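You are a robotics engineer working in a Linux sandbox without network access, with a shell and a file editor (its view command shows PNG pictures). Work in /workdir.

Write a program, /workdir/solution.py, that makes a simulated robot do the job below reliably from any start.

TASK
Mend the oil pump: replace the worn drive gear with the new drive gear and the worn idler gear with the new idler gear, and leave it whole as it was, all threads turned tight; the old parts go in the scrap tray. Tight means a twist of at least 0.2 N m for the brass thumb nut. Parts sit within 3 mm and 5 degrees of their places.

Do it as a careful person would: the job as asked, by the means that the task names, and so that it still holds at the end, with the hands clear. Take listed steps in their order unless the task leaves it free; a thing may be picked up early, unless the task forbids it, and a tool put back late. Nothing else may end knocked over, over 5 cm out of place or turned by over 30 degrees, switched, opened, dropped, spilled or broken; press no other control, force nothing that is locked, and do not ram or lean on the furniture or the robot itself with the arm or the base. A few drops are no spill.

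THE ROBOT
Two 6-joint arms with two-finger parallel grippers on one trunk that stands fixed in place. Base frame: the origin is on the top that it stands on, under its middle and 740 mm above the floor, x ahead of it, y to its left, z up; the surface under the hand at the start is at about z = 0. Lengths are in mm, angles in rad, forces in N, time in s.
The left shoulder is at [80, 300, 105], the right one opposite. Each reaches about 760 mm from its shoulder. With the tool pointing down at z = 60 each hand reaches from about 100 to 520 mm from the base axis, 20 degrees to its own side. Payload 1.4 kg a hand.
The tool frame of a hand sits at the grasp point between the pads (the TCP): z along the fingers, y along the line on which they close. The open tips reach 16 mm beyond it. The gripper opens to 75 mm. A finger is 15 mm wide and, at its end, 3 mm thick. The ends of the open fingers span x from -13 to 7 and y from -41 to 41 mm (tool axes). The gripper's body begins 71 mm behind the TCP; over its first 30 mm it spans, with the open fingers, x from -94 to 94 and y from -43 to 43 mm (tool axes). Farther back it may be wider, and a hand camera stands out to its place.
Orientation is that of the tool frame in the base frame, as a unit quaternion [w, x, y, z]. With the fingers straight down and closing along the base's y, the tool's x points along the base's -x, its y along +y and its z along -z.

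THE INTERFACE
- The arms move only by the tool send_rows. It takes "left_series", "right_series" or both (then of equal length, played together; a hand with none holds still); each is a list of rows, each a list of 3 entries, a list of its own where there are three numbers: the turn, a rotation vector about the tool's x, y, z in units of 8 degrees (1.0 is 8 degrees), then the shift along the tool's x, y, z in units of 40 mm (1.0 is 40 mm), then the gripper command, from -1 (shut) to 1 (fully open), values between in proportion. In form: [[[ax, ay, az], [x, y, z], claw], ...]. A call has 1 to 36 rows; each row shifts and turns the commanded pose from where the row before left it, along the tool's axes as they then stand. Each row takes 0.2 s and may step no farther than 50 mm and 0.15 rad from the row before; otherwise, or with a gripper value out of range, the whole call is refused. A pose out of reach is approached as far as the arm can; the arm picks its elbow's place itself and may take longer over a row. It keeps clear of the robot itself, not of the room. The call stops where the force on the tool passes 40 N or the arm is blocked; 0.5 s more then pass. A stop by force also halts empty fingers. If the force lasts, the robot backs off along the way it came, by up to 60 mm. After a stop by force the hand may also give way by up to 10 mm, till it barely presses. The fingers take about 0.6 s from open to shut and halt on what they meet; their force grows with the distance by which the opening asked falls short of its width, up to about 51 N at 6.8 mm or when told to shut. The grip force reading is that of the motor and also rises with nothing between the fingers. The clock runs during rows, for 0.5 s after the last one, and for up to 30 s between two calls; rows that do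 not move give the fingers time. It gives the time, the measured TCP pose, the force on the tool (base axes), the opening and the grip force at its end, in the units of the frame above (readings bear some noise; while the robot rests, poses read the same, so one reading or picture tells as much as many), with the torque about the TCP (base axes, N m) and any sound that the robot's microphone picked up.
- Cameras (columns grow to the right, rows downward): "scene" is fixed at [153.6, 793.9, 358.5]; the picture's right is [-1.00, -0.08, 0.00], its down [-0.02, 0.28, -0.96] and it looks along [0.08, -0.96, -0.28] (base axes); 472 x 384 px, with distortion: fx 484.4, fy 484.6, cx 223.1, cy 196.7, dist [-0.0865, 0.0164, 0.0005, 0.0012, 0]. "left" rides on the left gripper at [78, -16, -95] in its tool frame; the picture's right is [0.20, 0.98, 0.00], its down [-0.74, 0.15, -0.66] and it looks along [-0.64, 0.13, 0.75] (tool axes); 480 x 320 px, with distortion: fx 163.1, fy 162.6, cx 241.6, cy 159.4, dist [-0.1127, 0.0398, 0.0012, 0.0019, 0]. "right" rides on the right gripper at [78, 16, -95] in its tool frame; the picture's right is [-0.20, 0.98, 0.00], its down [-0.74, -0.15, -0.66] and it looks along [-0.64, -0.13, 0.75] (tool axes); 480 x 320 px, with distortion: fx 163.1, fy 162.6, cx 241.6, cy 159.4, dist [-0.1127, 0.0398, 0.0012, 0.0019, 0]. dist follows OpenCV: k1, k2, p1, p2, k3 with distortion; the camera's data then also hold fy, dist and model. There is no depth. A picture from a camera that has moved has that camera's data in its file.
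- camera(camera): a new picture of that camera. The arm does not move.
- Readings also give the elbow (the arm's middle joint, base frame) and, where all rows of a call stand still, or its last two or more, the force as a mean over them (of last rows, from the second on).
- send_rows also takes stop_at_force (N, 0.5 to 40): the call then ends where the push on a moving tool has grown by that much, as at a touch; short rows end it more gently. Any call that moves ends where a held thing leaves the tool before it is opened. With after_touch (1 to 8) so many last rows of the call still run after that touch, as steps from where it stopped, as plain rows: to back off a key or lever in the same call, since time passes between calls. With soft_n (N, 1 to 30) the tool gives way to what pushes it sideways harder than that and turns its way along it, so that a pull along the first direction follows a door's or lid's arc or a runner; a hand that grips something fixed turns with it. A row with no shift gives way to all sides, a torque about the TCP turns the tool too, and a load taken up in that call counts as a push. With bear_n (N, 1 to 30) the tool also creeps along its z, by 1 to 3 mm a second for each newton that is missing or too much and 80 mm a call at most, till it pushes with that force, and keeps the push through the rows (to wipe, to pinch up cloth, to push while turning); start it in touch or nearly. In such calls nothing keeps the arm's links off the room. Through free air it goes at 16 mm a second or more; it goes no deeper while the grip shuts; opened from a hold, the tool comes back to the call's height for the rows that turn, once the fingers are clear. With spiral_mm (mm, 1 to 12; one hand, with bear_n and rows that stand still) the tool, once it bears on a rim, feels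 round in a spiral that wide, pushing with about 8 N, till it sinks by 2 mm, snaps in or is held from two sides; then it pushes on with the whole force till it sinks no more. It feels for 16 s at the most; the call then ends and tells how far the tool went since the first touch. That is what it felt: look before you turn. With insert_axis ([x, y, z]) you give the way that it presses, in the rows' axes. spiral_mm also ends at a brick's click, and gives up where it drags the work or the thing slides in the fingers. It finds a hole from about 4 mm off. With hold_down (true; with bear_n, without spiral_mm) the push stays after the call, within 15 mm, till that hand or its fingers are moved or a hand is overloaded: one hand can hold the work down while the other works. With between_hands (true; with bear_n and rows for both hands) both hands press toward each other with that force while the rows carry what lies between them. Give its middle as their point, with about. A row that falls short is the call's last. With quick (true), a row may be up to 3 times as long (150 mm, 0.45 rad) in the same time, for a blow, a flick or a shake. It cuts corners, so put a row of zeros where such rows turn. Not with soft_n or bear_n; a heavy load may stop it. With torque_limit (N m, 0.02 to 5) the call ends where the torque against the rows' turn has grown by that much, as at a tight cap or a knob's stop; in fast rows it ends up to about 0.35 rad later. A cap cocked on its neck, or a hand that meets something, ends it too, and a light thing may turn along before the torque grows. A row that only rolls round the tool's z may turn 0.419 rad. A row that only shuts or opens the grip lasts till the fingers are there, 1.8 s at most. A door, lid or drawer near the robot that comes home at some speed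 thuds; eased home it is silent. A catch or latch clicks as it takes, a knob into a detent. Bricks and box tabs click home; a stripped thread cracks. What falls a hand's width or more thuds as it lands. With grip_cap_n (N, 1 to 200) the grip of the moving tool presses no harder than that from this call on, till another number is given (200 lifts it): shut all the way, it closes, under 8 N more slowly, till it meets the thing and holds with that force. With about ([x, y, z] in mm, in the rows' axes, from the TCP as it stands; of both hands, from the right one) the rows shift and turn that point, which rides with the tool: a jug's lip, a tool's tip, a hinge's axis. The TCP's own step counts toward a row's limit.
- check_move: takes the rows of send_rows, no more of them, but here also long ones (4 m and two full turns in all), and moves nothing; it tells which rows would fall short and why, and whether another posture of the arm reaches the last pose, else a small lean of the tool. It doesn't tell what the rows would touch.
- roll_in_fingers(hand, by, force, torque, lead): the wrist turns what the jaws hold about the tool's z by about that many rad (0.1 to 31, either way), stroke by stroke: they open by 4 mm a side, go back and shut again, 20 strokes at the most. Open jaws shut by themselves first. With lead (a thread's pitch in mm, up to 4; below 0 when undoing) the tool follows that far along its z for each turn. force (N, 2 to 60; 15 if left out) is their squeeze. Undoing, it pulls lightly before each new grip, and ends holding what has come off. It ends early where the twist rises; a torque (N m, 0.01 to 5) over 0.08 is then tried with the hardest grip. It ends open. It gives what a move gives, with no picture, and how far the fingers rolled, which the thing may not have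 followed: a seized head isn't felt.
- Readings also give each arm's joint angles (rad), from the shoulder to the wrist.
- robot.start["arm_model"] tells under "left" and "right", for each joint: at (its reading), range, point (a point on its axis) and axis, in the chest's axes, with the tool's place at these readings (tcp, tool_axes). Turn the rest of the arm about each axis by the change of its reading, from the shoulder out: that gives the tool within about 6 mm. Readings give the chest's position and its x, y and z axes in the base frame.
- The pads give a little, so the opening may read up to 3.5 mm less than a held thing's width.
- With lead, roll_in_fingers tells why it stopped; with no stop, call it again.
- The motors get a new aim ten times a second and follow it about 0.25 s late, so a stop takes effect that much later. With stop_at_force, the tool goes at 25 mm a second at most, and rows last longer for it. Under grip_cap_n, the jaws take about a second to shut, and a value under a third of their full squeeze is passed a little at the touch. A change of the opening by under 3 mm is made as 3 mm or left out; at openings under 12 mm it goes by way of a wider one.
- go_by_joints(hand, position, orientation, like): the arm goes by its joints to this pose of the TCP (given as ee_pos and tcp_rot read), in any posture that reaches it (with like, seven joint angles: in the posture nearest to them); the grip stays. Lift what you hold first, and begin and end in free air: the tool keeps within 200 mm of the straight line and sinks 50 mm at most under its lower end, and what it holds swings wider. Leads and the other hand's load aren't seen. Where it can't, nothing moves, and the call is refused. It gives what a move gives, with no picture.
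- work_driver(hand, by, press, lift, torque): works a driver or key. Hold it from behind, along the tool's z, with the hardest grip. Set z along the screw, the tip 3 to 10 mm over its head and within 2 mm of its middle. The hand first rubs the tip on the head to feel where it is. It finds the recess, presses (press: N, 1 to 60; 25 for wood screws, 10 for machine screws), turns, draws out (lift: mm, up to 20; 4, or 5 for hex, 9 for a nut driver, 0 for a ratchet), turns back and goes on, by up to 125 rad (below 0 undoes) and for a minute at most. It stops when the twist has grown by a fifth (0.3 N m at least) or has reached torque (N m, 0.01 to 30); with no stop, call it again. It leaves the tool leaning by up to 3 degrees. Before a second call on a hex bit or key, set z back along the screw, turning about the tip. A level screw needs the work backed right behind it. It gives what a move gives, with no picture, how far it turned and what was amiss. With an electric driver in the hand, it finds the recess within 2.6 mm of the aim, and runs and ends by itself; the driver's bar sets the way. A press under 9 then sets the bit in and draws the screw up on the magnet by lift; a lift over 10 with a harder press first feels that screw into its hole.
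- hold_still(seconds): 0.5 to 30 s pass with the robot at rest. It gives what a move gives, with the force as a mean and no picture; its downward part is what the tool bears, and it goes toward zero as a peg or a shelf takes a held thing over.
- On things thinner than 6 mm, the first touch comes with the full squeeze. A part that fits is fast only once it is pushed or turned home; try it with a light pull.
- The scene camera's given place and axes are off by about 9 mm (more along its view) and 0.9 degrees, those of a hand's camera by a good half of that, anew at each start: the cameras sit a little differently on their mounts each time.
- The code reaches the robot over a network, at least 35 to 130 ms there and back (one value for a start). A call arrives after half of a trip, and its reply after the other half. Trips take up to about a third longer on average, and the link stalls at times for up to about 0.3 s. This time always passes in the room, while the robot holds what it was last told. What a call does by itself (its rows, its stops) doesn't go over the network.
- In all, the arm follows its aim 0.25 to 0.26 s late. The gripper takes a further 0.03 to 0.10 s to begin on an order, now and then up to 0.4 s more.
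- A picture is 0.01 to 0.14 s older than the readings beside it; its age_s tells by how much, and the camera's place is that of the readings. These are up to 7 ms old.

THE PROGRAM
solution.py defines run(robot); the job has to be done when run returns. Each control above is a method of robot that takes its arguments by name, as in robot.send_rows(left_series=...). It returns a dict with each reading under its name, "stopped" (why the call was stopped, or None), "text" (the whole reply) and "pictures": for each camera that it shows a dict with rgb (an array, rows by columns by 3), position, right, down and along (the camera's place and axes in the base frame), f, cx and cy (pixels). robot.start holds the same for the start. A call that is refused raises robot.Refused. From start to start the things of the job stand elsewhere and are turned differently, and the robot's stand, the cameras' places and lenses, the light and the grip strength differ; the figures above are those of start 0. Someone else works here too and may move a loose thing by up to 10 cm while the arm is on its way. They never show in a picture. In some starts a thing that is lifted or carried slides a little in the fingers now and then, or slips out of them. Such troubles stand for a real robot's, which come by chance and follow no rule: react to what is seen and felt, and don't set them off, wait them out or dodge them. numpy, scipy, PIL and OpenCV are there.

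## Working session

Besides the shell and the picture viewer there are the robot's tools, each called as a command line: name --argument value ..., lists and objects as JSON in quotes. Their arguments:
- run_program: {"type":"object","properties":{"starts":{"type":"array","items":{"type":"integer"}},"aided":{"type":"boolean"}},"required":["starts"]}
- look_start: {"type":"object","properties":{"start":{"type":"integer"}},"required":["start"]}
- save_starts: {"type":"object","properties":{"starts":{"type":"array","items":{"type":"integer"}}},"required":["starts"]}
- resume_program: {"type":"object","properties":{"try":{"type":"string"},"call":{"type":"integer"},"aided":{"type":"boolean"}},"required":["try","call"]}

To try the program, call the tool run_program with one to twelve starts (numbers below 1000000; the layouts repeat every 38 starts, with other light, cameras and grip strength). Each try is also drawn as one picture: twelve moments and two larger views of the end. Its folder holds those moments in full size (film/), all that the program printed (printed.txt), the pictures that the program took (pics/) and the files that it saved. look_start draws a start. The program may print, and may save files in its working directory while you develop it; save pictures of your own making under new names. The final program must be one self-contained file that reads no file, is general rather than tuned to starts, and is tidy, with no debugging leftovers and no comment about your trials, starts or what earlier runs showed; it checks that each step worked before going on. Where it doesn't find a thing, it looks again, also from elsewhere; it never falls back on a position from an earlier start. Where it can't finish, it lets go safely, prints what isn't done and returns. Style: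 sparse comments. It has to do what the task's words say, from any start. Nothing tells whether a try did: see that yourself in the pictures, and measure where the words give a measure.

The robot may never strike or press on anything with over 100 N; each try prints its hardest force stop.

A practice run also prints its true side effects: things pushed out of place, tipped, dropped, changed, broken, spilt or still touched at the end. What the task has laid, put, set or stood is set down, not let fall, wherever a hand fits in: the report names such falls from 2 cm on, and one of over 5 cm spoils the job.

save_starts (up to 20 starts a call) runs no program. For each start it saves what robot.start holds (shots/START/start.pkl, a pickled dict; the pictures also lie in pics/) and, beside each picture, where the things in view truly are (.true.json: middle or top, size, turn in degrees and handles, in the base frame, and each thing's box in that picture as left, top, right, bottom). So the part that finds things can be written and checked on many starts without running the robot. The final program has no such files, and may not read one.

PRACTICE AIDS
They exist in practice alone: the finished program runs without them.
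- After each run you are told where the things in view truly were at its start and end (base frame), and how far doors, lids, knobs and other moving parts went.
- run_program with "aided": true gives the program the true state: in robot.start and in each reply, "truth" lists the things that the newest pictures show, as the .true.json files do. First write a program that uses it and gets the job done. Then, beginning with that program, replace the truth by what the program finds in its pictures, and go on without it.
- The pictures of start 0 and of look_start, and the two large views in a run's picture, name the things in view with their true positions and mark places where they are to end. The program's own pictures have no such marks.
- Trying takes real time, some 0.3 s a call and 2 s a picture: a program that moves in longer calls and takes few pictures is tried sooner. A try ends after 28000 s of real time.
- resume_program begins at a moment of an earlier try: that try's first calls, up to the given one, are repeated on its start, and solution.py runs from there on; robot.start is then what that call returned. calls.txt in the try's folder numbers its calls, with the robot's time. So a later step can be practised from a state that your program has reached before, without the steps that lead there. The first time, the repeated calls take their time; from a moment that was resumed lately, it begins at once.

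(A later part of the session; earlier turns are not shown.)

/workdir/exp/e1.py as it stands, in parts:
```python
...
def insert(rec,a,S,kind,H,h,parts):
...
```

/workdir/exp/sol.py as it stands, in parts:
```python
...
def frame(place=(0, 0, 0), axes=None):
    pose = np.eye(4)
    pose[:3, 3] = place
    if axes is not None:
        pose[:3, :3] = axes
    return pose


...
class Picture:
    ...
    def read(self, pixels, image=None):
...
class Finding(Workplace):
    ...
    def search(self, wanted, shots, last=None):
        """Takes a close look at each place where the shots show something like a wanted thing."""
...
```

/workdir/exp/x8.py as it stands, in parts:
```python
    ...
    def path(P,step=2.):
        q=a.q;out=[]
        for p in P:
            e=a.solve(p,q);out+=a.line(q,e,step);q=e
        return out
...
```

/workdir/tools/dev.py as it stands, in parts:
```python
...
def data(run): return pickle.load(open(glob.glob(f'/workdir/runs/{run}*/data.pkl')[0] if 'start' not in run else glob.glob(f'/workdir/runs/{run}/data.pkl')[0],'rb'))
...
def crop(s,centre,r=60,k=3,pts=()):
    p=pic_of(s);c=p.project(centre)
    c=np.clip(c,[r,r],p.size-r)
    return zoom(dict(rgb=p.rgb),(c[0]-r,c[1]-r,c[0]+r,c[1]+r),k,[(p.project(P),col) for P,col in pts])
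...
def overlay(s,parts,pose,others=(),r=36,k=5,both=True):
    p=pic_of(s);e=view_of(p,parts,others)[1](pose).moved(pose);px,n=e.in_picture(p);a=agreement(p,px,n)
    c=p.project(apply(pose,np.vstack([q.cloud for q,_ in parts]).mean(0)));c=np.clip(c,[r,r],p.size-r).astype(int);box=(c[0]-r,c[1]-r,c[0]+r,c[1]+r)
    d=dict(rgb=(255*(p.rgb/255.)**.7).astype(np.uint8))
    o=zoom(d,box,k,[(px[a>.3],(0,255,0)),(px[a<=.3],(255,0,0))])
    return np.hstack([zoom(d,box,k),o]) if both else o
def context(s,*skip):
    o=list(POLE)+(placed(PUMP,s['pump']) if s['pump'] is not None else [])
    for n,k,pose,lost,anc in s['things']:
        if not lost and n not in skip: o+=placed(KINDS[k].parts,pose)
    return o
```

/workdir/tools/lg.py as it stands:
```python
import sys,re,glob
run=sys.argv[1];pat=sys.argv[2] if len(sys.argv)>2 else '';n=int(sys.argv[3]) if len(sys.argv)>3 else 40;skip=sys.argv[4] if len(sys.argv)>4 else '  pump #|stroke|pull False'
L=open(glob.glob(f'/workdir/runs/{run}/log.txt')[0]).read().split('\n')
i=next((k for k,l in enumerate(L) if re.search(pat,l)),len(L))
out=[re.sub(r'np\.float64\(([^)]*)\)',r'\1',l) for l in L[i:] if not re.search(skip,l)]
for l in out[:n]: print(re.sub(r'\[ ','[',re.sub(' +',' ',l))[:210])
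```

```bash
cd /workdir; cat > tools/slips.py <<'E'
import sys,re,glob
for f in sorted(glob.glob(f'/workdir/runs/{sys.argv[1]}*/log.txt')):
    L=[l for l in open(f).read().split('\n') if not re.search('  pump #|stroke',l)]
    for i,l in enumerate(L):
        if 'held thing le' in l and 'STOP' in l or 'SOUND' in l:
            print('==',f.split('/')[-2])
            for m in L[i-2:i+2]: print('  ',re.sub(r'\[ ','[',re.sub(' +',' ',re.sub(r'np\.float64|\w+ joints allow.*?\| |; the commanded.*','',m)))[:200])
E
python3 tools/slips.py 033
```

```text
== 033_start27
   [109 261] pull False 113.4 [-0.3 0.8 -9.4]
   [112 269] pull False 119.4 [-1.3 0.5 -2.8]
   [115 276] STOP left [211.1 121.4 121.1 -4.3 1.9 -49.6] [-0.4 -0.2 -0.2] [0.01, 0.0, 0.04] stopped in row 9 (left hand): the held thing left the tool
   [115 276] PRINT Trying to unscrew a thumb nut: the left arm was stopped: stopped in row 9 (left hand): the held thing left the tool
== 033_start3
   [225 458] held #56 0.54 [7.7 0.1 51.6] d [0.2 -0. 0.2 0.1 -0.4 -0. ] at [309.2 320.3 32.9 -0.3 0.1 15.4] w 11.2 T[295.0, 326.0] z34.0 y125.0 t1
   [225 458] sort False [(0.65), (-0.17)]
   [227 463] STOP left [312.8 89.7 165.9 7.1 -8.3 -52.5] [-0.5 0.9 -1.9] [0.01, 0.02, -0.01] heard: thud | stopped in row 12 (left hand): the held thing left the tool
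   [227 463] PRINT Trying to fit the new drive gear: the new drive gear slipped out
== 033_start4
   [235 489] held #60 0.59 [16.1 -0.2 49.4] d [-0.5 0.2 -0.1 -0.1 -0.1 0.3] at [445.2 1.5 36.6 0.4 -0. 12.2] w 11.2 T[444.0, -10.0] z33.0 y-60.0 t1
   [235 489] sort False [(0.71), (-0.21)]
   [237 493] STOP right [384.4 -65.8 178.1 13.6 17.6 53.1] [-0.5 0.2 -1.2] [-0.01, 0.01, 0.0] heard: thud | stopped in row 9 (right hand): the held thing left the tool
   [237 493] PRINT Trying to fit the new drive gear: the new drive gear slipped out
== 033_start4
   [791 1859] closed thumb nut 26.5 [0.1 -0.1 0.3]
   [793 1861] held #236 0.73 0.75 0.70 0.74 [-1.3 -0.1 20.4] d [-0.3 -0.1 0.1 -0. 0.3 0. ] at [193.2 -136.3 34.3 -0.1 -0.2 -64.3] w 26.5 T[191.0, -142.0] z36.0 y-58.0 t0
   [795 1866] STOP right [265.1 -111.8 127.9 0.1 0.1 -10.3] [-0.4 0. -0.5] [-0.04, -0.02, 0.04] heard: thud | stopped in row 11 (right hand): the held thing left the tool
   [795 1866] PRINT Trying to screw a thumb nut tight: the thumb nut slipped out
```

```bash
cd /workdir && python3 tools/lg.py 033_start12 "STEP fit the new drive" 46 '  pump #|stroke| gear (0|37) \[' | cut -c1-175
```

```text
[214 452] STEP fit the new drive gear
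[214 452] choose new drive gear None 0.9s
[214 452] choose new drive gear None 0.9s
[214 452] choose new drive gear (5.3, 'left', 3.14, 0.6) 3.5s
[218 466] sight #53 new drive gear 0.36 0.51 0.01 [122.1 61. 23.1 9.2 -56.6 -62.9] d [-0.3 -4.7 3.7] T[125.0, 30.0] z-6.0 y7.0 t90
[221 469] sight #54 new drive gear 0.34 0.39 -0.01 [121.2 60.5 22.5 9.6 -56.5 -62.6] d [-0.9 -0.5 -0.6] T[125.0, 30.0] z-6.0 y7.0 t90
[225 474] sight #55 new drive gear 0.26 0.11 0.00 [120.2 59.9 22. 9.8 -56.5 -62.4] d [-1. -0.6 -0.5] T[125.0, 30.0] z-6.0 y7.0 t90
[226 475] PRINT Trying to fit the new drive gear: the fingers did not close on the new drive gear
[243 505] recognise #60 new drive gear 90 [136. 4. 0.] 0.16 [127. 26.8 10.3 0. -57.3 -72. ] 2.2s
[249 520] recognise #62 new drive gear 90 [144. 44. 0.] 0.41 [132.7 62.9 10.3 9.2 -56.6 -62.8] 2.3s
[249 520] choose new drive gear None 0.9s
[249 520] choose new drive gear None 0.9s
[249 520] choose new drive gear (5.8, 'left', 3.14, 0.3) 5.7s
[252 538] sight #63 new drive gear 0.22 0.56 -0.06 [127.6 54.7 17.1 7.3 -56.8 -64.7] d [-5.1 -8.2 6.8] T[129.0, 31.0] z-7.0 y7.0 t90
[252 538] PRINT Trying to fit the new drive gear: the new drive gear needs another grasp
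[254 542] choose new drive gear None 1.7s
[254 542] choose new drive gear None 1.0s
[254 542] choose new drive gear (5.5, 'left', 3.14, 0.6) 4.0s
[257 551] sight #64 new drive gear 0.31 0.63 -0.00 [127.9 52.9 19.5 9.3 -56.5 -62.6] d [0.3 -1.8 2.4] T[129.0, 31.0] z-7.0 y7.0 t90
[260 554] sight #65 new drive gear 0.21 0.34 0.01 [127.9 48.1 17.6 9.8 -56.5 -62.2] d [-0. -4.8 -1.8] T[129.0, 31.0] z-7.0 y7.0 t90
[262 556] sight #66 new drive gear 0.08 [127.9 48.1 17.6 9.8 -56.5 -62.2] d [0. 0. 0.] T[129.0, 31.0] z-7.0 y7.0 t90
[262 556] PRINT Trying to fit the new drive gear: the new drive gear is not where it was
[279 586] recognise #71 new drive gear 90 [144. 44. 0.] 0.40 [131.9 62.8 12.3 10.4 -56.3 -61.6] 4.1s
[279 586] choose new drive gear None 0.9s
[279 586] choose new drive gear None 0.9s
[279 586] choose new drive gear (5.5, 'left', 3.14, 0.3) 4.4s
[282 603] sight #72 new drive gear 0.21 0.69 -0.03 [124.9 55.3 18. 9.8 -56.4 -62.2] d [-7. -7.5 5.7] T[129.0, 31.0] z-7.0 y7.0 t90
[282 603] PRINT Trying to fit the new drive gear: the new drive gear needs another grasp
[282 603] STEP clear the hands
[285 612] PRINT Not done: fit the new drive gear; fit the new idler gear; put the cover on; screw a thumb nut tight; screw a thumb nut tight
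```

```bash
cd /workdir && python3 tools/lg.py 033_start3 "slipped" 400 '  pump #|stroke' | awk '!/recognise/ || / 0\.[2-9][0-9] \[/ || NR<9' | cut -c1-170 | head -32; echo; python3 tools/lg.py 033_start4 "slipped" 900 '  pump #|stroke|held|press' | awk '!/recognise/ || / 0\.[2-9][0-9] \[/ || NR<6' | cut -c1-170 | head -64
```

```text
[227 463] PRINT Trying to fit the new drive gear: the new drive gear slipped out
[244 489] recognise #61 new drive gear 0 [324. 84. 0.] 0.06 [324. 82.6 -1.5 -0. 0.1 30.9] 0.4s
[244 489] recognise #61 new drive gear 90 [324. 84. 0.] 0.19 [337.7 99.3 17.6 -27.5 -50.2 -100.7] 2.3s
[244 489] recognise #61 new drive gear 37 [324. 84. 0.] 0.10 [308.6 95.6 2. 30.4 -16.2 -10. ] 2.4s
[250 504] recognise #63 new drive gear 0 [316. 48. 0.] 0.05 [313.2 71.5 9.8 -0. -0. 17.6] 0.5s
[250 504] recognise #63 new drive gear 90 [316. 48. 0.] 0.20 [325.1 95.5 30.1 -17. -54.7 -89.2] 2.3s
[250 504] recognise #63 new drive gear 37 [316. 48. 0.] 0.10 [304.3 81.9 14.5 23.7 -25. -28.5] 2.3s
[256 520] recognise #65 new drive gear 0 [236. 180. 0.] 0.02 [245.8 180.8 2.7 -0. -0. 28.1] 0.5s
[310 664] recognise #85 new drive gear 90 [312. 68. 0.] 0.23 [326.7 99.7 27. -17.1 -54.7 -89.4] 2.5s
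[362 807] recognise #102 new drive gear 90 [256. -108. 8.] 0.24 [289.7 -101.6 42.3 -57.3 -1.5 -160.5] 4.1s
[429 994] recognise #126 new drive gear 90 [336. 68. 0.] 0.21 [317.5 59.3 17.1 16.9 54.8 90.9] 3.7s
[468 1102] recognise #139 new drive gear 90 [312. 68. 0.] 0.23 [326.4 99.8 27.7 -16.6 -54.8 -88.9] 4.2s
[474 1119] recognise #141 new drive gear 90 [340. 96. 0.] 0.25 [335.5 104.8 2.5 -20.3 -53.6 -92.8] 3.8s
[546 1322] recognise #167 new drive gear 90 [332. 64. 0.] 0.23 [328.8 101.4 19.6 -14.1 -55.5 -86.3] 3.2s
[567 1390] PRINT Trying to fit the new drive gear: cannot find the new drive gear
[591 1446] recognise #180 new drive gear 90 [256. -148. 8.] 0.21 [241.3 -138.7 27.5 56.8 -7.5 10.5] 3.2s
[654 1626] recognise #202 new drive gear 90 [248. 228. 0.] 0.23 [263.2 230. 13.9 -57.3 2.1 -164.1] 2.6s
[660 1641] recognise #204 new drive gear 90 [324. 84. 0.] 0.24 [331. 101.8 16.3 -16.7 -54.8 -89. ] 2.7s
[666 1658] recognise #206 new drive gear 90 [232. 160. 0.] 0.21 [258.7 149.2 15.9 -57.2 2.4 -164.4] 2.8s
[682 1694] recognise #211 new drive gear 90 [400. -80. 0.] 0.21 [406.3 -65.3 30.8 -0.3 -57.3 -72.3] 3.2s
[688 1711] recognise #213 new drive gear 37 [400. -40. 0.] 0.21 [399.8 -47.1 21. 34.4 2. 21.3] 3.5s
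[694 1728] recognise #215 new drive gear 90 [400. -116. 0.] 0.21 [405.9 -94.5 29.2 16.8 -54.8 -54.9] 3.6s
[748 1870] recognise #235 new drive gear 90 [312. 68. 0.] 0.23 [326.4 99.2 27.3 -16.9 -54.7 -89.2] 3.0s
[760 1904] recognise #239 new drive gear 90 [340. 96. 0.] 0.27 [334.3 105.7 3. -16.7 -54.8 -88.9] 2.9s
[763 1923] STOP right [107.1 138.4 128.2 0.3 12. 94.3] [-0.9 -0.9 0.2] [-0.08, 0.05, 0.01] right hand out of reach, approached as far as the arm can: row 27 (row 27: the 
[763 1923] PRINT Trying to fit the new drive gear: the right arm was stopped: out of reach
[853 2150] recognise #270 new drive gear 90 [236. 200. 0.] 0.20 [240.5 239.8 5. -1.1 -57.3 -73.1] 2.9s
[879 2221] STOP left [107.4 187.1 111.1 0.4 -0.2 -35.4] [0.2 -0.8 1.2] [-0.02, -0.01, 0.0] left hand out of reach, approached as far as the arm can: row 8 (row 8: the arm
[879 2221] PRINT Trying to fit the new drive gear: the left arm was stopped: out of reach
[879 2221] STEP clear the hands
[882 2228] PRINT Not done: fit the new drive gear; fit the new idler gear; put the cover on; screw a thumb nut tight; screw a thumb nut tight


[237 493] PRINT Trying to fit the new drive gear: the new drive gear slipped out
[245 508] search_pump #62 new drive gear lost 0.15 T[328.0, -20.0] z-16.0 y-144.0 t110
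[261 542] recognise #67 new drive gear 0 [348. -16. 0.] -0.00 [341.1 -15. 1.6 0. -0. -0.5] 0.8s
[261 542] recognise #67 new drive gear 90 [348. -16. 0.] 0.29 [357.2 -17.1 24.6 -57.3 2.3 -164.3] 3.2s
[261 542] recognise #67 new drive gear 37 [348. -16. 0.] 0.15 [340.9 -29.4 8. -6.1 33.9 118.3] 2.3s
[267 558] recognise #69 new drive gear 90 [312. -16. 0.] 0.22 [356.9 -26.1 16.3 -56.7 8.5 -170.5] 3.4s
[339 754] recognise #95 new drive gear 90 [348. -36. 0.] 0.26 [353.8 -29. 12.4 -56.7 8.3 -170.4] 4.5s
[345 771] recognise #97 new drive gear 90 [336. 0. 0.] 0.31 [358.4 -12.8 26.9 -57.2 2.9 -164.8] 4.2s
[364 834] search_pump #103 new drive gear lost 0.15 T[328.0, -20.0] z-16.0 y-144.0 t110
[380 868] recognise #108 new drive gear 90 [328. -28. 0.] 0.26 [355. -27.9 11. -57. 6.1 -168. ] 3.7s
[452 1077] recognise #134 new drive gear 90 [368. -188. 8.] 0.20 [387.9 -172.7 41.7 -56.8 -7.8 -154.2] 4.6s
[459 1102] recognise #136 new drive gear 90 [316. 100. 0.] 0.23 [315.5 125.6 15.7 -0.8 -57.3 -72.8] 3.3s
[473 1152] recognise #140 new drive gear 90 [316. 4. 0.] 0.26 [357.2 -15.3 26.1 -56.7 8.3 -170.2] 4.3s
[486 1196] search_pump #144 new drive gear lost 0.18 T[328.0, -20.0] z-16.0 y-144.0 t110
[502 1230] recognise #149 new drive gear 90 [348. -16. 0.] 0.27 [357.6 -17.4 25.7 -57.2 -3.9 -158.1] 3.7s
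[565 1399] recognise #173 new drive gear 37 [380. -88. 0.] 0.22 [355. -97.8 -8.6 -16.9 30.1 137.2] 3.3s
[595 1485] PRINT Trying to fit the new drive gear: cannot find the new drive gear
[603 1509] search_pump #185 new drive gear lost 0.13 T[328.0, -20.0] z-16.0 y-144.0 t110
[645 1624] recognise #198 new drive gear 90 [336. 0. 0.] 0.35 [358.3 -13.3 28.2 -57.2 3.3 -165.3] 2.6s
[645 1624] choose new drive gear (4.4, 'left', 0.0, 0.7) 2.6s
[648 1639] sight #199 new drive gear 0.25 0.34 0.24 [358.9 -16.4 19.8 -57.2 2.9 -164.9] d [0.6 -3.2 -8.4] T[328.0, -20.0] z-16.0 y-144.0 t110
[651 1642] sight #200 new drive gear 0.26 0.46 0.19 [359.9 -15.3 18.8 -57.3 1.5 -163.5] d [1. 1.1 -1. ] T[328.0, -20.0] z-16.0 y-144.0 t110
[655 1646] sight #201 new drive gear 0.21 0.21 0.17 [359.9 -14.8 18.6 -57.3 0.4 -162.5] d [-0. 0.5 -0.1] T[328.0, -20.0] z-16.0 y-144.0 t110
[656 1648] closed new drive gear 10.9 [1. -0.8 1.8]
[658 1651] put left [244. 168. 0. 0. 0. -94.8]
[662 1663] let go [241.7 168.8 12.5 0.9 0.2 -94.3] [-2.6 -0.9 3.4]
[666 1668] sight #204 new drive gear 0.56 0.46 0.47 [242.5 170.4 7.4 1.1 0.3 -92.2] d [1.2 1.2 -6.4] T[251.0, 168.0] z0.0 y51.0 t0
[666 1668] choose new drive gear (3.5, 'left', 0.0, 0.4) 0.7s
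[669 1676] sight #205 new drive gear 0.65 0.77 0.46 [248.2 170.9 -0.9 0.8 0.3 -92. ] d [5.7 0.5 -8.3] T[251.0, 168.0] z0.0 y51.0 t0
[672 1679] sight #206 new drive gear 0.63 0.66 0.45 [248.5 171.6 -1.7 0.6 0.1 -91.9] d [0.3 0.7 -0.8] T[251.0, 168.0] z0.0 y51.0 t0
[674 1681] sight #207 new drive gear 0.62 0.71 0.42 [248.3 172.2 -1.5 0.4 0.1 -91.5] d [-0.2 0.6 0.3] T[251.0, 168.0] z0.0 y51.0 t0
[675 1682] closed new drive gear 11.2 [-0.1 0.5 -0.4]
[677 1685] sort False [1.66, -0.21]
[695 1711] let go [322.6 -129.6 35.5 0.3 0.2 -161.8] [2.9 -3.6 2.2]
[698 1715] STEP fit the new idler gear
[698 1715] choose new idler gear None 1.6s
[698 1715] choose new idler gear (4.2, 'left', 0.39, 0.0) 5.3s
[701 1729] sight #213 new idler gear 0.41 0.27 0.52 [432.6 196.4 -4.5 0. -0.1 30.2] d [-0.4 -2.4 -3.6] T[435.0, 191.0] z0.0 y-113.0 t0
[704 1732] sight #214 new idler gear 0.52 0.09 0.34 [432.2 195.4 -4.5 0. -0.2 30.3] d [-0.4 -1. -0. ] T[435.0, 191.0] z0.0 y-113.0 t0
[708 1736] sight #215 new idler gear 0.53 0.20 0.44 [431.9 196.1 -4.1 0.1 -0.2 30.3] d [-0.3 0.7 0.4] T[435.0, 191.0] z0.0 y-113.0 t0
[709 1738] closed new idler gear 10.9 [-0.5 0.8 -0.5]
[711 1740] put left [244. 36. 0. 0. 0. -47.5]
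[716 1752] let go [246.5 33.6 -3.1 -0.6 0.8 -47.4] [0.2 -1.3 11.6]
[720 1757] sight #218 new idler gear 0.39 0.07 0.34 [245.7 32.6 -1.7 -0.7 1. -47.7] d [-0.3 -0.4 0.6] T[246.0, 30.0] z0.0 y168.0 t0
[720 1757] choose new idler gear (3.0, 'right', 0.79, 0.0) 1.0s
[724 1769] sight #219 new idler gear 0.33 0.09 0.39 [250.6 34.7 1.3 -0.7 0.9 -48.2] d [4.9 2.1 3. ] T[246.0, 30.0] z0.0 y168.0 t0
[727 1771] sight #220 new idler gear 0.44 0.20 0.46 [250.1 35.5 0.7 -0.6 0.7 -48.3] d [-0.5 0.8 -0.6] T[246.0, 30.0] z0.0 y168.0 t0
[735 1782] sight #221 new idler gear 0.51 0.23 0.39 [249.1 36.1 0.7 -0.5 0.6 -48. ] d [-1. 0.6 0. ] T[246.0, 30.0] z0.0 y168.0 t0
[736 1783] closed new idler gear 10.9 [-0.7 1.4 0.3]
[738 1785] sort False [1.66, -2.28]
[754 1807] let go [323.6 -160.6 33.2 -0.3 -0.8 -1.4] [1.2 -0.4 -0.2]
[757 1812] STEP put the cover on
[757 1812] choose cover (3.1, 'right', 0.0, 0.0) 0.1s
[760 1817] sight #227 cover 0.68 [154.1 71.5 5.1 0.1 -1.1 -13.9] d [7.2 -1.8 -0.3] T[151.0, 64.0] z0.0 y-104.0 t0
[763 1820] sight #228 cover 0.67 [152.3 71.6 5.1 0.1 -1.3 -13.5] d [-1.9 0.1 0. ] T[151.0, 64.0] z0.0 y-104.0 t0
[765 1822] sight #229 cover 0.66 [151.9 71.6 5.1 0.1 -1.3 -13.5] d [-0.4 -0.1 0. ] T[151.0, 64.0] z0.0 y-104.0 t0
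[766 1824] closed cover 53.4 [-0.2 -0.1 0.4]
[779 1843] let go [323. -146. 68.6 -0.5 -0.5 -0.1] [0.2 0. -0.7]
[782 1847] STEP screw a thumb nut tight
[782 1847] choose thumb nut (3.6, 'right', 1.18, 0.0) 0.6s
[785 1852] sight #233 thumb nut 0.96 [194.4 -136.7 -2.1 -0.2 -0.2 -64.5] d [1.9 -1.6 -0.7] T[191.0, -143.0] z0.0 y-59.0 t0
[788 1855] sight #234 thumb nut 0.96 [193.1 -136.9 -1.7 -0.2 -0.2 -64.4] d [-1.4 -0.2 0.4] T[191.0, -143.0] z0.0 y-59.0 t0
[790 1857] sight #235 thumb nut 0.96 [192.6 -137.2 -1. -0.2 -0.3 -64.4] d [-0.5 -0.3 0.7] T[191.0, -143.0] z0.0 y-59.0 t0
[791 1859] closed thumb nut 26.5 [0.1 -0.1 0.3]
```

```bash
cd /workdir && cat > /tmp/t.py <<'E'
import sys,re;sys.path.insert(0,'/workdir/tools')
from dev import *
ims=[]
def tr(d,s,name):
    t=None
    for e in d['log']:
        if e[0]>s['n']: break
        for x in e[3].get('truth') or []:
            if x['name']==name and 'centre' in x: t=x
    return t
for run,idx in (('033_start12',(53,54,55,63,65,66)),('033_start4',(199,200,201))):
    d=data(run);S=d['shots']
    for i in idx:
        pose=[t[2] for t in S[i+1]['things'] if t[0]=='new drive gear'][0] if i!=201 else [t[2] for t in S[i]['things'] if t[0]=='new drive gear'][0]
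        ims.append(overlay(S[i],GEARS['drive'],pose,context(S[i],'new drive gear'),r=48,k=2))
    print(tr(d,S[idx[0]],'new drive gear'))
d=data('033_start3');S=d['shots'];print(tr(d,S[61],'new drive gear'))
c=[crop(S[i],np.array([322,80,18.]),48,2) for i in (60,61,62,63,84,85)]
ims+=[np.hstack(c[k:k+2]) for k in (0,2,4)]
cv2.imwrite('view/a.png',cv2.resize(np.vstack([np.hstack(ims[i:i+3]) for i in range(0,len(ims),3)]),None,fx=1.25,fy=1.25,interpolation=cv2.INTER_CUBIC)[...,::-1])
E
python3 /tmp/t.py
```

```text
{'name': 'new drive gear', 'centre': [125.0, 30.0, 19.0], 'size': [38.0, 36.0, 68.0], 'yaw': 7.0, 'tilt': 90, 'foot_top_z': [-6.0, 43.0]}
{'name': 'new drive gear', 'centre': [328.0, -20.0, 17.0], 'size': [38.0, 36.0, 68.0], 'yaw': -144.0, 'tilt': 110, 'foot_top_z': [-16.0, 50.0]}
{'name': 'new drive gear', 'centre': [315.0, 79.0, 17.0], 'size': [38.0, 36.0, 68.0], 'yaw': -130.0, 'tilt': 110, 'foot_top_z': [-16.0, 50.0]}
```

View /workdir/view/a.png

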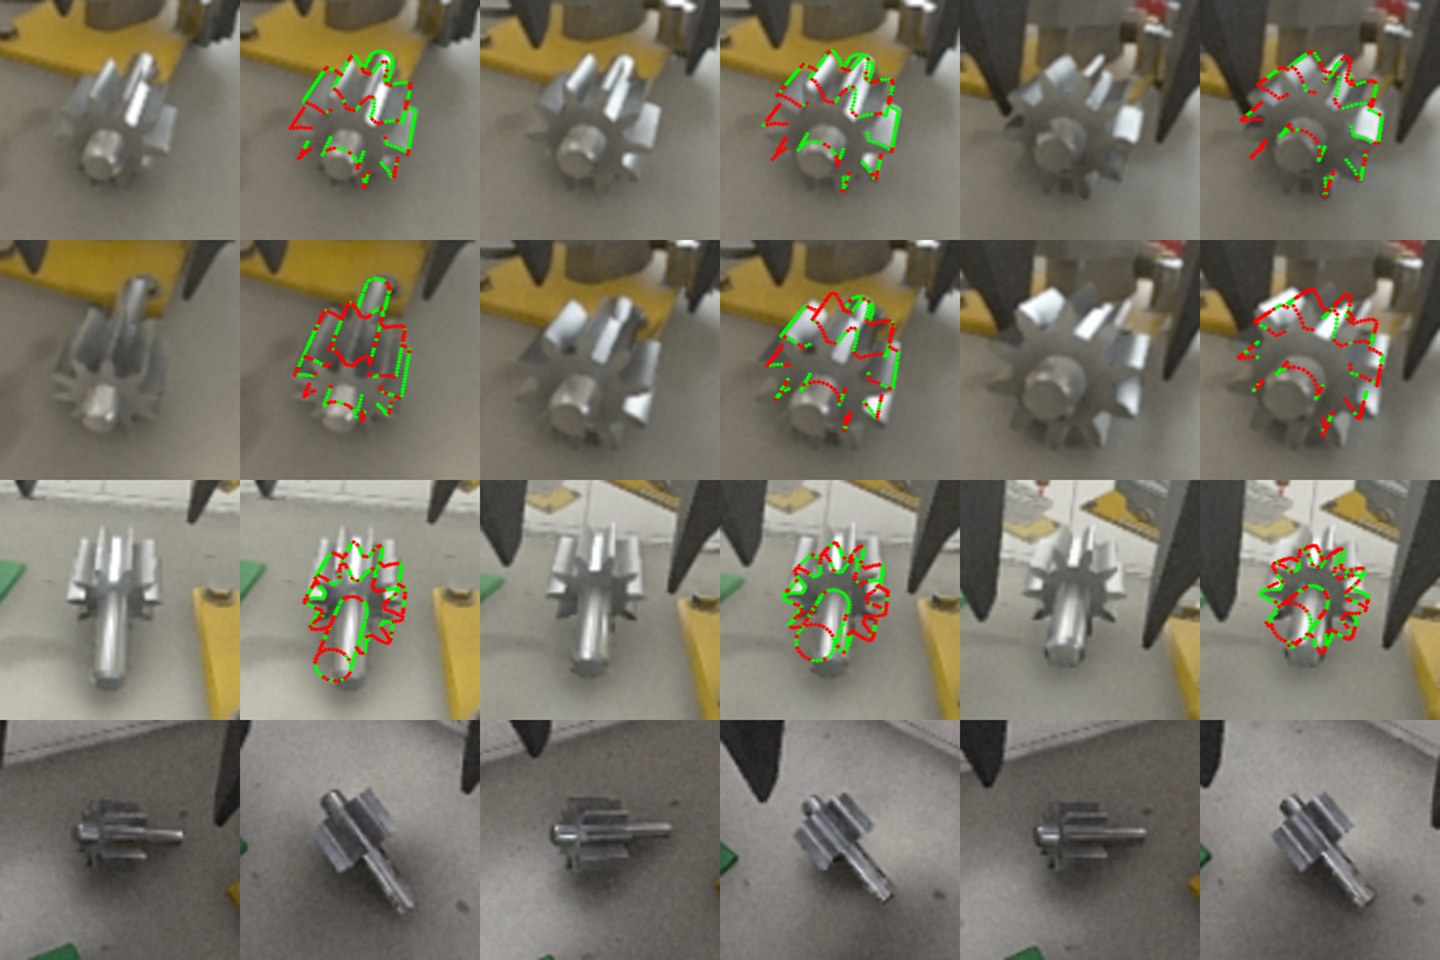

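```bash
cd /workdir && python3 tools/lg.py 033_start4 "nut slipped" 900 '  pump #|stroke|held|press' | awk '!/recognise/ || / 0\.[3-9][0-9] \[/' | cut -c1-170 | head -24; cat > /tmp/t.py <<'E'
import sys,re;sys.path.insert(0,'/workdir/tools')
from dev import *
d=data('033_start4');S=d['shots']
c=[crop(S[i],np.array([285,-80,16.]),60,2) for i in range(237,249)]
cv2.imwrite('view/a.png',np.vstack([np.hstack(c[:6]),np.hstack(c[6:])])[...,::-1])
d=data('033_start27')
for e in d['log'][108:119]: r=e[3];print(e[0],e[1],len(e[2].get('left_series',[])),r.get('left_ee_pos'),r.get('left_width'),r.get('left_grip_force'),[(t['centre'],t['tilt']) for t in r.get('truth') or [] if 'nut' in t['name']])
E
python3 /tmp/t.py;  python3 tools/lg.py 033_start27 "held thing" 10 | cut -c1-170
```

```text
[795 1866] PRINT Trying to screw a thumb nut tight: the thumb nut slipped out
[803 1879] search_pump #238 thumb nut lost 0.18 T[282.0, -84.0] z8.0 y148.0 t180
[870 2012] recognise #263 thumb nut 0 [288. -76. 8.] 0.52 [283.6 -78.6 7.7 0. -0. -0. ] 0.1s
[870 2012] choose thumb nut (4.3, 'right', 2.36, 0.0) 0.6s
[873 2022] sight #264 thumb nut 0.35 [283.6 -78.6 7.7 0. -0. -0. ] d [0. 0. 0.] T[282.0, -84.0] z8.0 y148.0 t180
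[873 2022] PRINT Trying to screw a thumb nut tight: the thumb nut is not where it was
[881 2036] search_pump #266 thumb nut lost 0.00 T[282.0, -84.0] z8.0 y148.0 t180
[914 2098] recognise #277 thumb nut 0 [380. -224. 0.] 0.32 [361.1 -226.5 -11. 0. 0. 0. ] 0.1s
[960 2191] search_pump #295 thumb nut lost 0.18 T[282.0, -84.0] z8.0 y148.0 t180
[975 2220] recognise #300 thumb nut 0 [284. -76. 8.] 0.40 [283. -79.2 9.3 0. -0. 0. ] 0.1s
[1027 2324] recognise #320 thumb nut 0 [268. -88. 0.] 0.42 [283.7 -81. 3. 0. 0. 0. ] 0.1s
[1039 2345] search_pump #324 thumb nut lost 0.17 T[282.0, -84.0] z8.0 y148.0 t180
[1118 2505] recognise #353 thumb nut 0 [284. -76. 8.] 0.42 [282.5 -78.7 9.5 0. -0. -0. ] 0.1s
[1124 2517] PRINT Trying to screw a thumb nut tight: cannot find the thumb nut
[1132 2530] search_pump #357 thumb nut lost 0.19 T[282.0, -84.0] z8.0 y148.0 t180
[1153 2572] recognise #364 thumb nut 0 [284. -76. 8.] 0.48 [282.9 -79. 9.1 0. -0. 0. ] 0.1s
[1153 2572] choose thumb nut (4.2, 'right', 2.36, 0.0) 0.4s
[1156 2581] sight #365 thumb nut 0.27 [282.9 -79. 9.1 0. -0. 0. ] d [0. 0. 0.] T[282.0, -84.0] z8.0 y148.0 t180
[1156 2581] PRINT Trying to screw a thumb nut tight: the thumb nut is not where it was
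[1156 2581] STEP clear the hands
[1159 2591] PRINT Not done: screw a thumb nut tight; screw a thumb nut tight

109 send_rows 2 [218.0, 117.0, 114.0] 26.3 51.3 [([220.0, 112.0, 103.0], 0), ([220.0, -12.0, 95.0], 0)]
110 send_rows 13 [225.7, 128.5, 112.1] 26.9 51.3 [([220.0, 112.0, 103.0], 0), ([220.0, -12.0, 95.0], 0)]
111 send_rows 13 [220.5, 117.4, 116.4] 26.9 50.7 [([220.0, 112.0, 105.0], 1), ([220.0, -12.0, 95.0], 0)]
112 send_rows 2 [218.4, 118.5, 120.1] 26.9 50.8 [([219.0, 113.0, 108.0], 1), ([220.0, -12.0, 95.0], 0)]
113 send_rows 13 [225.9, 128.1, 113.1] 26.6 51.4 [([220.0, 112.0, 103.0], 0), ([220.0, -12.0, 95.0], 0)]
114 send_rows 13 [202.0, 131.1, 124.8] 0.0 29.8 [([220.0, 112.0, 103.0], 0), ([220.0, -12.0, 95.0], 0)]
115 go_by_joints 0 [202.0, 131.6, 125.2] 0.0 30.3 [([220.0, 112.0, 103.0], 0), ([220.0, -12.0, 95.0], 0)]
116 send_rows 1 [199.0, 134.1, 126.2] 14.0 0.0 [([220.0, 112.0, 103.0], 0), ([220.0, -12.0, 95.0], 0)]
117 send_rows 3 [199.2, 134.7, 133.6] 14.0 0.1 [([220.0, 112.0, 103.0], 0), ([220.0, -12.0, 95.0], 0)]
118 send_rows 14 [218.9, 124.6, 162.0] 14.0 0.0 [([220.0, 112.0, 103.0], 0), ([220.0, -12.0, 95.0], 0)]
119 send_rows 1 [219.1, 124.6, 162.0] 41.0 0.1 [([220.0, 112.0, 103.0], 0), ([220.0, -12.0, 95.0], 0)]
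[115 276] STOP left [211.1 121.4 121.1 -4.3 1.9 -49.6] [-0.4 -0.2 -0.2] [0.01, 0.0, 0.04] left joints allow a turn about the tool's z of: [2.967, -1.222] | stopped in row
[115 276] PRINT Trying to unscrew a thumb nut: the left arm was stopped: stopped in row 9 (left hand): the held thing left the tool; the commanded pose is now the measure
[126 288] closed thumb nut 26.5 [0.4 -0. 0.9]
[128 291] pull True 122.0 [-0.5 1.2 -2.3]
[130 293] held #33 0.81 [1.8 0.2 20.8] d [0.4 -0. 0.6 0. 0.1 -0. ] at [230.3 108.7 119.6 0.1 0.1 -1.3] w 26.5 T[220.0, 112.0] z120.0 y22.0 t0
[130 293] put left [232. 424. 0. 0. 0. -20.6]
[132 298] held #34 0.81 [1.7 0.1 21.3] d [-0.1 -0.1 0.5 -0. 0.4 -0. ] at [230.9 422.7 33.9 0.7 0.4 -20.7] w 26.5 T[212.0, 423.0] z33.0 y2.0 t2
[134 302] let go [233.7 425. 0. -0.1 0. -20.6] [0.5 0.9 12.6]
[138 306] sight #35 thumb nut 0.92 [233.5 425.7 -0.7 -0. 0. -20.5] d [0.2 0.7 -0.9] T[214.0, 424.0] z0.0 y3.0 t0
[138 306] STEP unscrew a thumb nut
```

View /workdir/view/a.png

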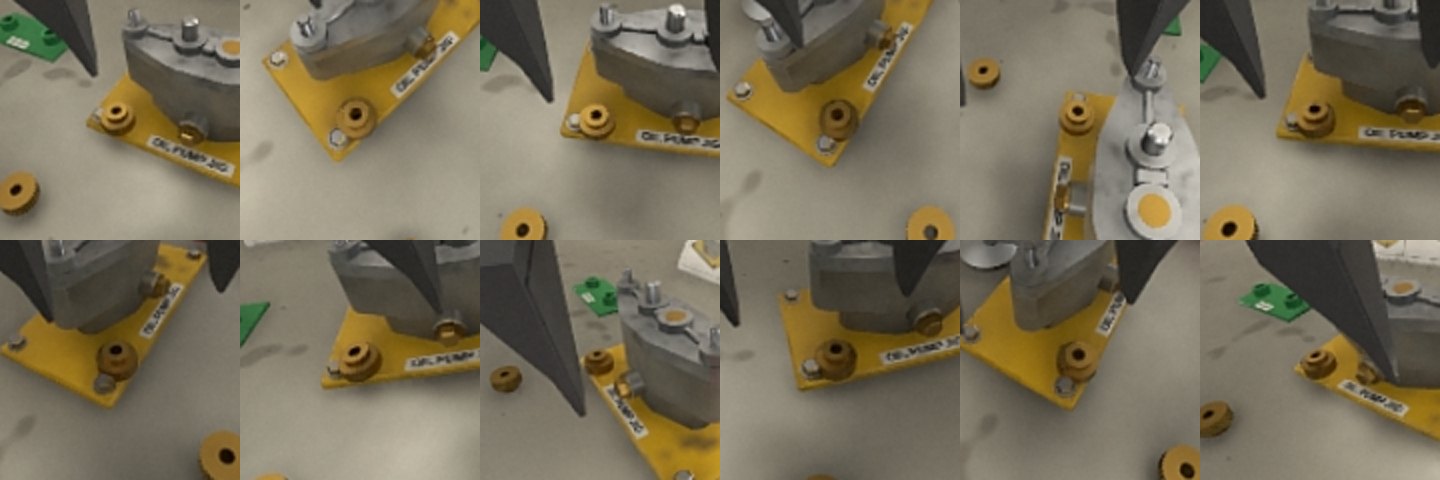

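```bash
cd /workdir && cat > /tmp/t.py <<'E'
import sys,re;sys.path.insert(0,'/workdir/tools')
from dev import *
d=data('033_start27')
for e in d['log'][110:114]:
    r=e[3];print(e[0],r['time_s'],r['left_ee_pos'],np.round(r['left_joint angles'],2),r['left_force'],e[2].get('quick'))
rows=d['log'][113][2]['left_series'];r=d['log'][112][3]
T=frame(r['left_ee_pos'],qR(r['left_tcp_rot']))
for t,s,g in rows:
    T=T@frame(np.array(s)*40,rot(np.array(t)*rad(8)));print(T[:3,3].round(1),np.degrees(T[:2,2]).round(1),g)
print(d['log'][113][3]['text'][-400:])
E
python3 /tmp/t.py; grep -h "pull" runs/033_start{8,25,27}/log.txt | cut -c1-60 | tr '\n' ';' | sed 's/  */ /g'
```

```text
111 267.6 [220.5, 117.4, 116.4] [ 0.63 -0.09  0.    1.96  1.34  1.51  1.71] [-1.0, -0.5, 0.3] True
112 268.6 [218.4, 118.5, 120.1] [ 0.63 -0.09  0.    1.95  1.37  1.51  1.7 ] [-1.3, 0.5, -2.8] None
113 272.1 [225.9, 128.1, 113.1] [ 0.98 -0.07  0.    1.94  1.34  1.55 -1.52] [3.1, -0.7, 1.5] True
114 274.8 [202.0, 131.1, 124.8] [0.69 0.04 0.   1.82 1.43 1.51 0.75] [-0.9, -0.6, -0.3] True
[226.5 119.3 114.2] [-5.   0.9] -1.0
[225.8 118.7 115.4] [-5.1  0.8] -1.0
[225.2 117.7 116.6] [-5.2  0.7] -1.0
[224.6 116.2 117.8] [-5.4  0.4] -1.0
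[224.4 114.8 118.7] [-5.5  0.2] -1.0
[216.7 119.9 119.9] [-5.7 -0.1] -1.0
[216.5 118.5 120.2] [-5.8 -0.4] -1.0
[225.3 110.2 118.2] [-3.8 -2.3] -1.0
[226.  109.5 118. ] [-3.7 -2.5] -1.0
[226.7 108.8 117.6] [-3.7 -2.7] -1.0
[218.5 115.  116.9] [-5.8 -1.3] -1.0
[218.5 115.  116.9] [-5.8 -1.3] -1.0
[226.9 111.3 116.6] [-4. -1.] -1.0
h: 75.0
right_grip_force: 0.1
right_joint angles: [-0.784, -0.171, 0.0, 1.803, 1.506, 1.573, 0.002]
right_elbow: [41.9, -281.9, 365.2]
left joints allow a turn about the tool's z of: [2.967, -1.222]
chest position: [0.2, -0.0, 104.9]
chest axes: [[1.0, 0.0, 0.0], [0.0, 1.0, 0.0], [0.0, 0.0, 1.0]]
stopped in row 9 (left hand): the held thing left the tool; the commanded pose is now the measured one
[93 201] pull False 116.2 [-1.8 -3.7 -8.5];[96 209] pull False 117.5 [ -0.6 -3.8 -10.8];[99 217] pull False 118.2 [ -1.4 -3.5 -10. ];[102 225] pull True 124.4 [-0.9 -1.8 -1.4];[139 309] pull False 115.2 [ 0.1 -2.3 -10.2];[142 317] pull False 116.8 [ -0.7 -1.7 -10.2];[145 325] pull False 116.5 [ 0.8 -2. -12.1];[148 333] pull True 121.9 [-0.5 -0.7 -2.2];[348 632] pull False 112.6 [ -2.3 -0.7 -10.2];[400 756] pull False 112.3 [ -2.8 -0.9 -10.5];[89 192] pull False 114.1 [-2.3 -3.8 -8.2];[92 200] pull False 114.8 [-1.5 -4.4 -9.2];[95 208] pull False 115.0 [-1.3 -5.2 -8.2];[98 216] pull True 123.2 [-1.2 -1.6 -2.5];[135 299] pull False 114.8 [-2.1 -1.6 -9.4];[138 307] pull False 114.7 [-0.5 -1. -8.8];[141 315] pull False 115.2 [-1.7 -1.4 -8.4];[144 322] pull False 116.3 [ -2.3 -1.4 -10. ];[147 330] pull False 117.0 [-1.6 -2.3 -8.2];[150 338] pull True 121.8 [-2. -0.7 -2.9];[336 635] pull False 110.4 [-2.9 -1.1 -8.5];[382 756] pull False 111.4 [ 0.7 2. -13. ];[103 245] pull False 113.3 [-2. -0.7 -9.8];[106 253] pull False 113.6 [ -2.8 -2.3 -12.8];[109 261] pull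 False 113.4 [-0.3 0.8 -9.4];[112 269] pull False 119.4 [-1.3 0.5 -2.8];[128 291] pull True 122.0 [-0.5 1.2 -2.3];[166 377] pull False 114.4 [-0.2 -2.4 -7.8];[169 385] pull False 116.0 [-1.2 -2.6 -8.2];[172 392] pull False 115.8 [-0.9 -3.4 -7.1];[175 400] pull False 119.3 [-0.9 -0.4 -1.7];[178 408] pull True 121.2 [ 0.1 -0.3 -1.9];[407 775] pull False 113.2 [ 0.9 -0.8 -11.9];[453 894] pull False 111.9 [-1.7 -1. -9.3];
```

```bash
cd /workdir && cat > /tmp/t.py <<'E'
import sys,re;sys.path.insert(0,'/workdir/tools')
from dev import *
R=[]
for f in sorted(glob.glob('runs/03[1-3]*/log.txt')):
    d=data(f.split('/')[1]);L={e[0]:e for e in d['log']}
    for l in open(f):
        m=re.match(r'\[(\d+) \d+\]   pull (\w+)',l)
        if m:
            n=int(m[1]);h='left' if 'left_series' in L[n][2] else 'right'
            R.append((round(L[n][3][h+'_ee_pos'][2]-L[n-1][3][h+'_ee_pos'][2],1),L[n][3][h+'_force'][2]))
    del d,L
R.sort();print(len(R),R[:5],[r for r in R if r[0]>1.9])
E
python3 /tmp/t.py
```

```text
102 [(-0.1, -8.5), (0.0, -9.4), (0.0, -8.1), (0.0, -7.9), (0.1, -10.4)] [(3.2, -1.7), (3.7, -2.8), (4.1, -2.5), (4.7, -2.0), (5.2, -2.2), (5.2, -1.3), (5.4, -2.2), (5.4, -1.0), (5.5, -1.4), (5.6, -2.4), (5.6, -1.9), (5.7, -1.9), (5.9, -2.9), (6.1, -2.3), (6.1, -2.0), (6.3, -1.4), (6.4, -1.7), (6.6, -2.3), (6.9, -2.8), (6.9, -2.0), (7.0, -2.5), (8.1, -1.8), (8.2, -2.1), (8.9, -2.4)]
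```

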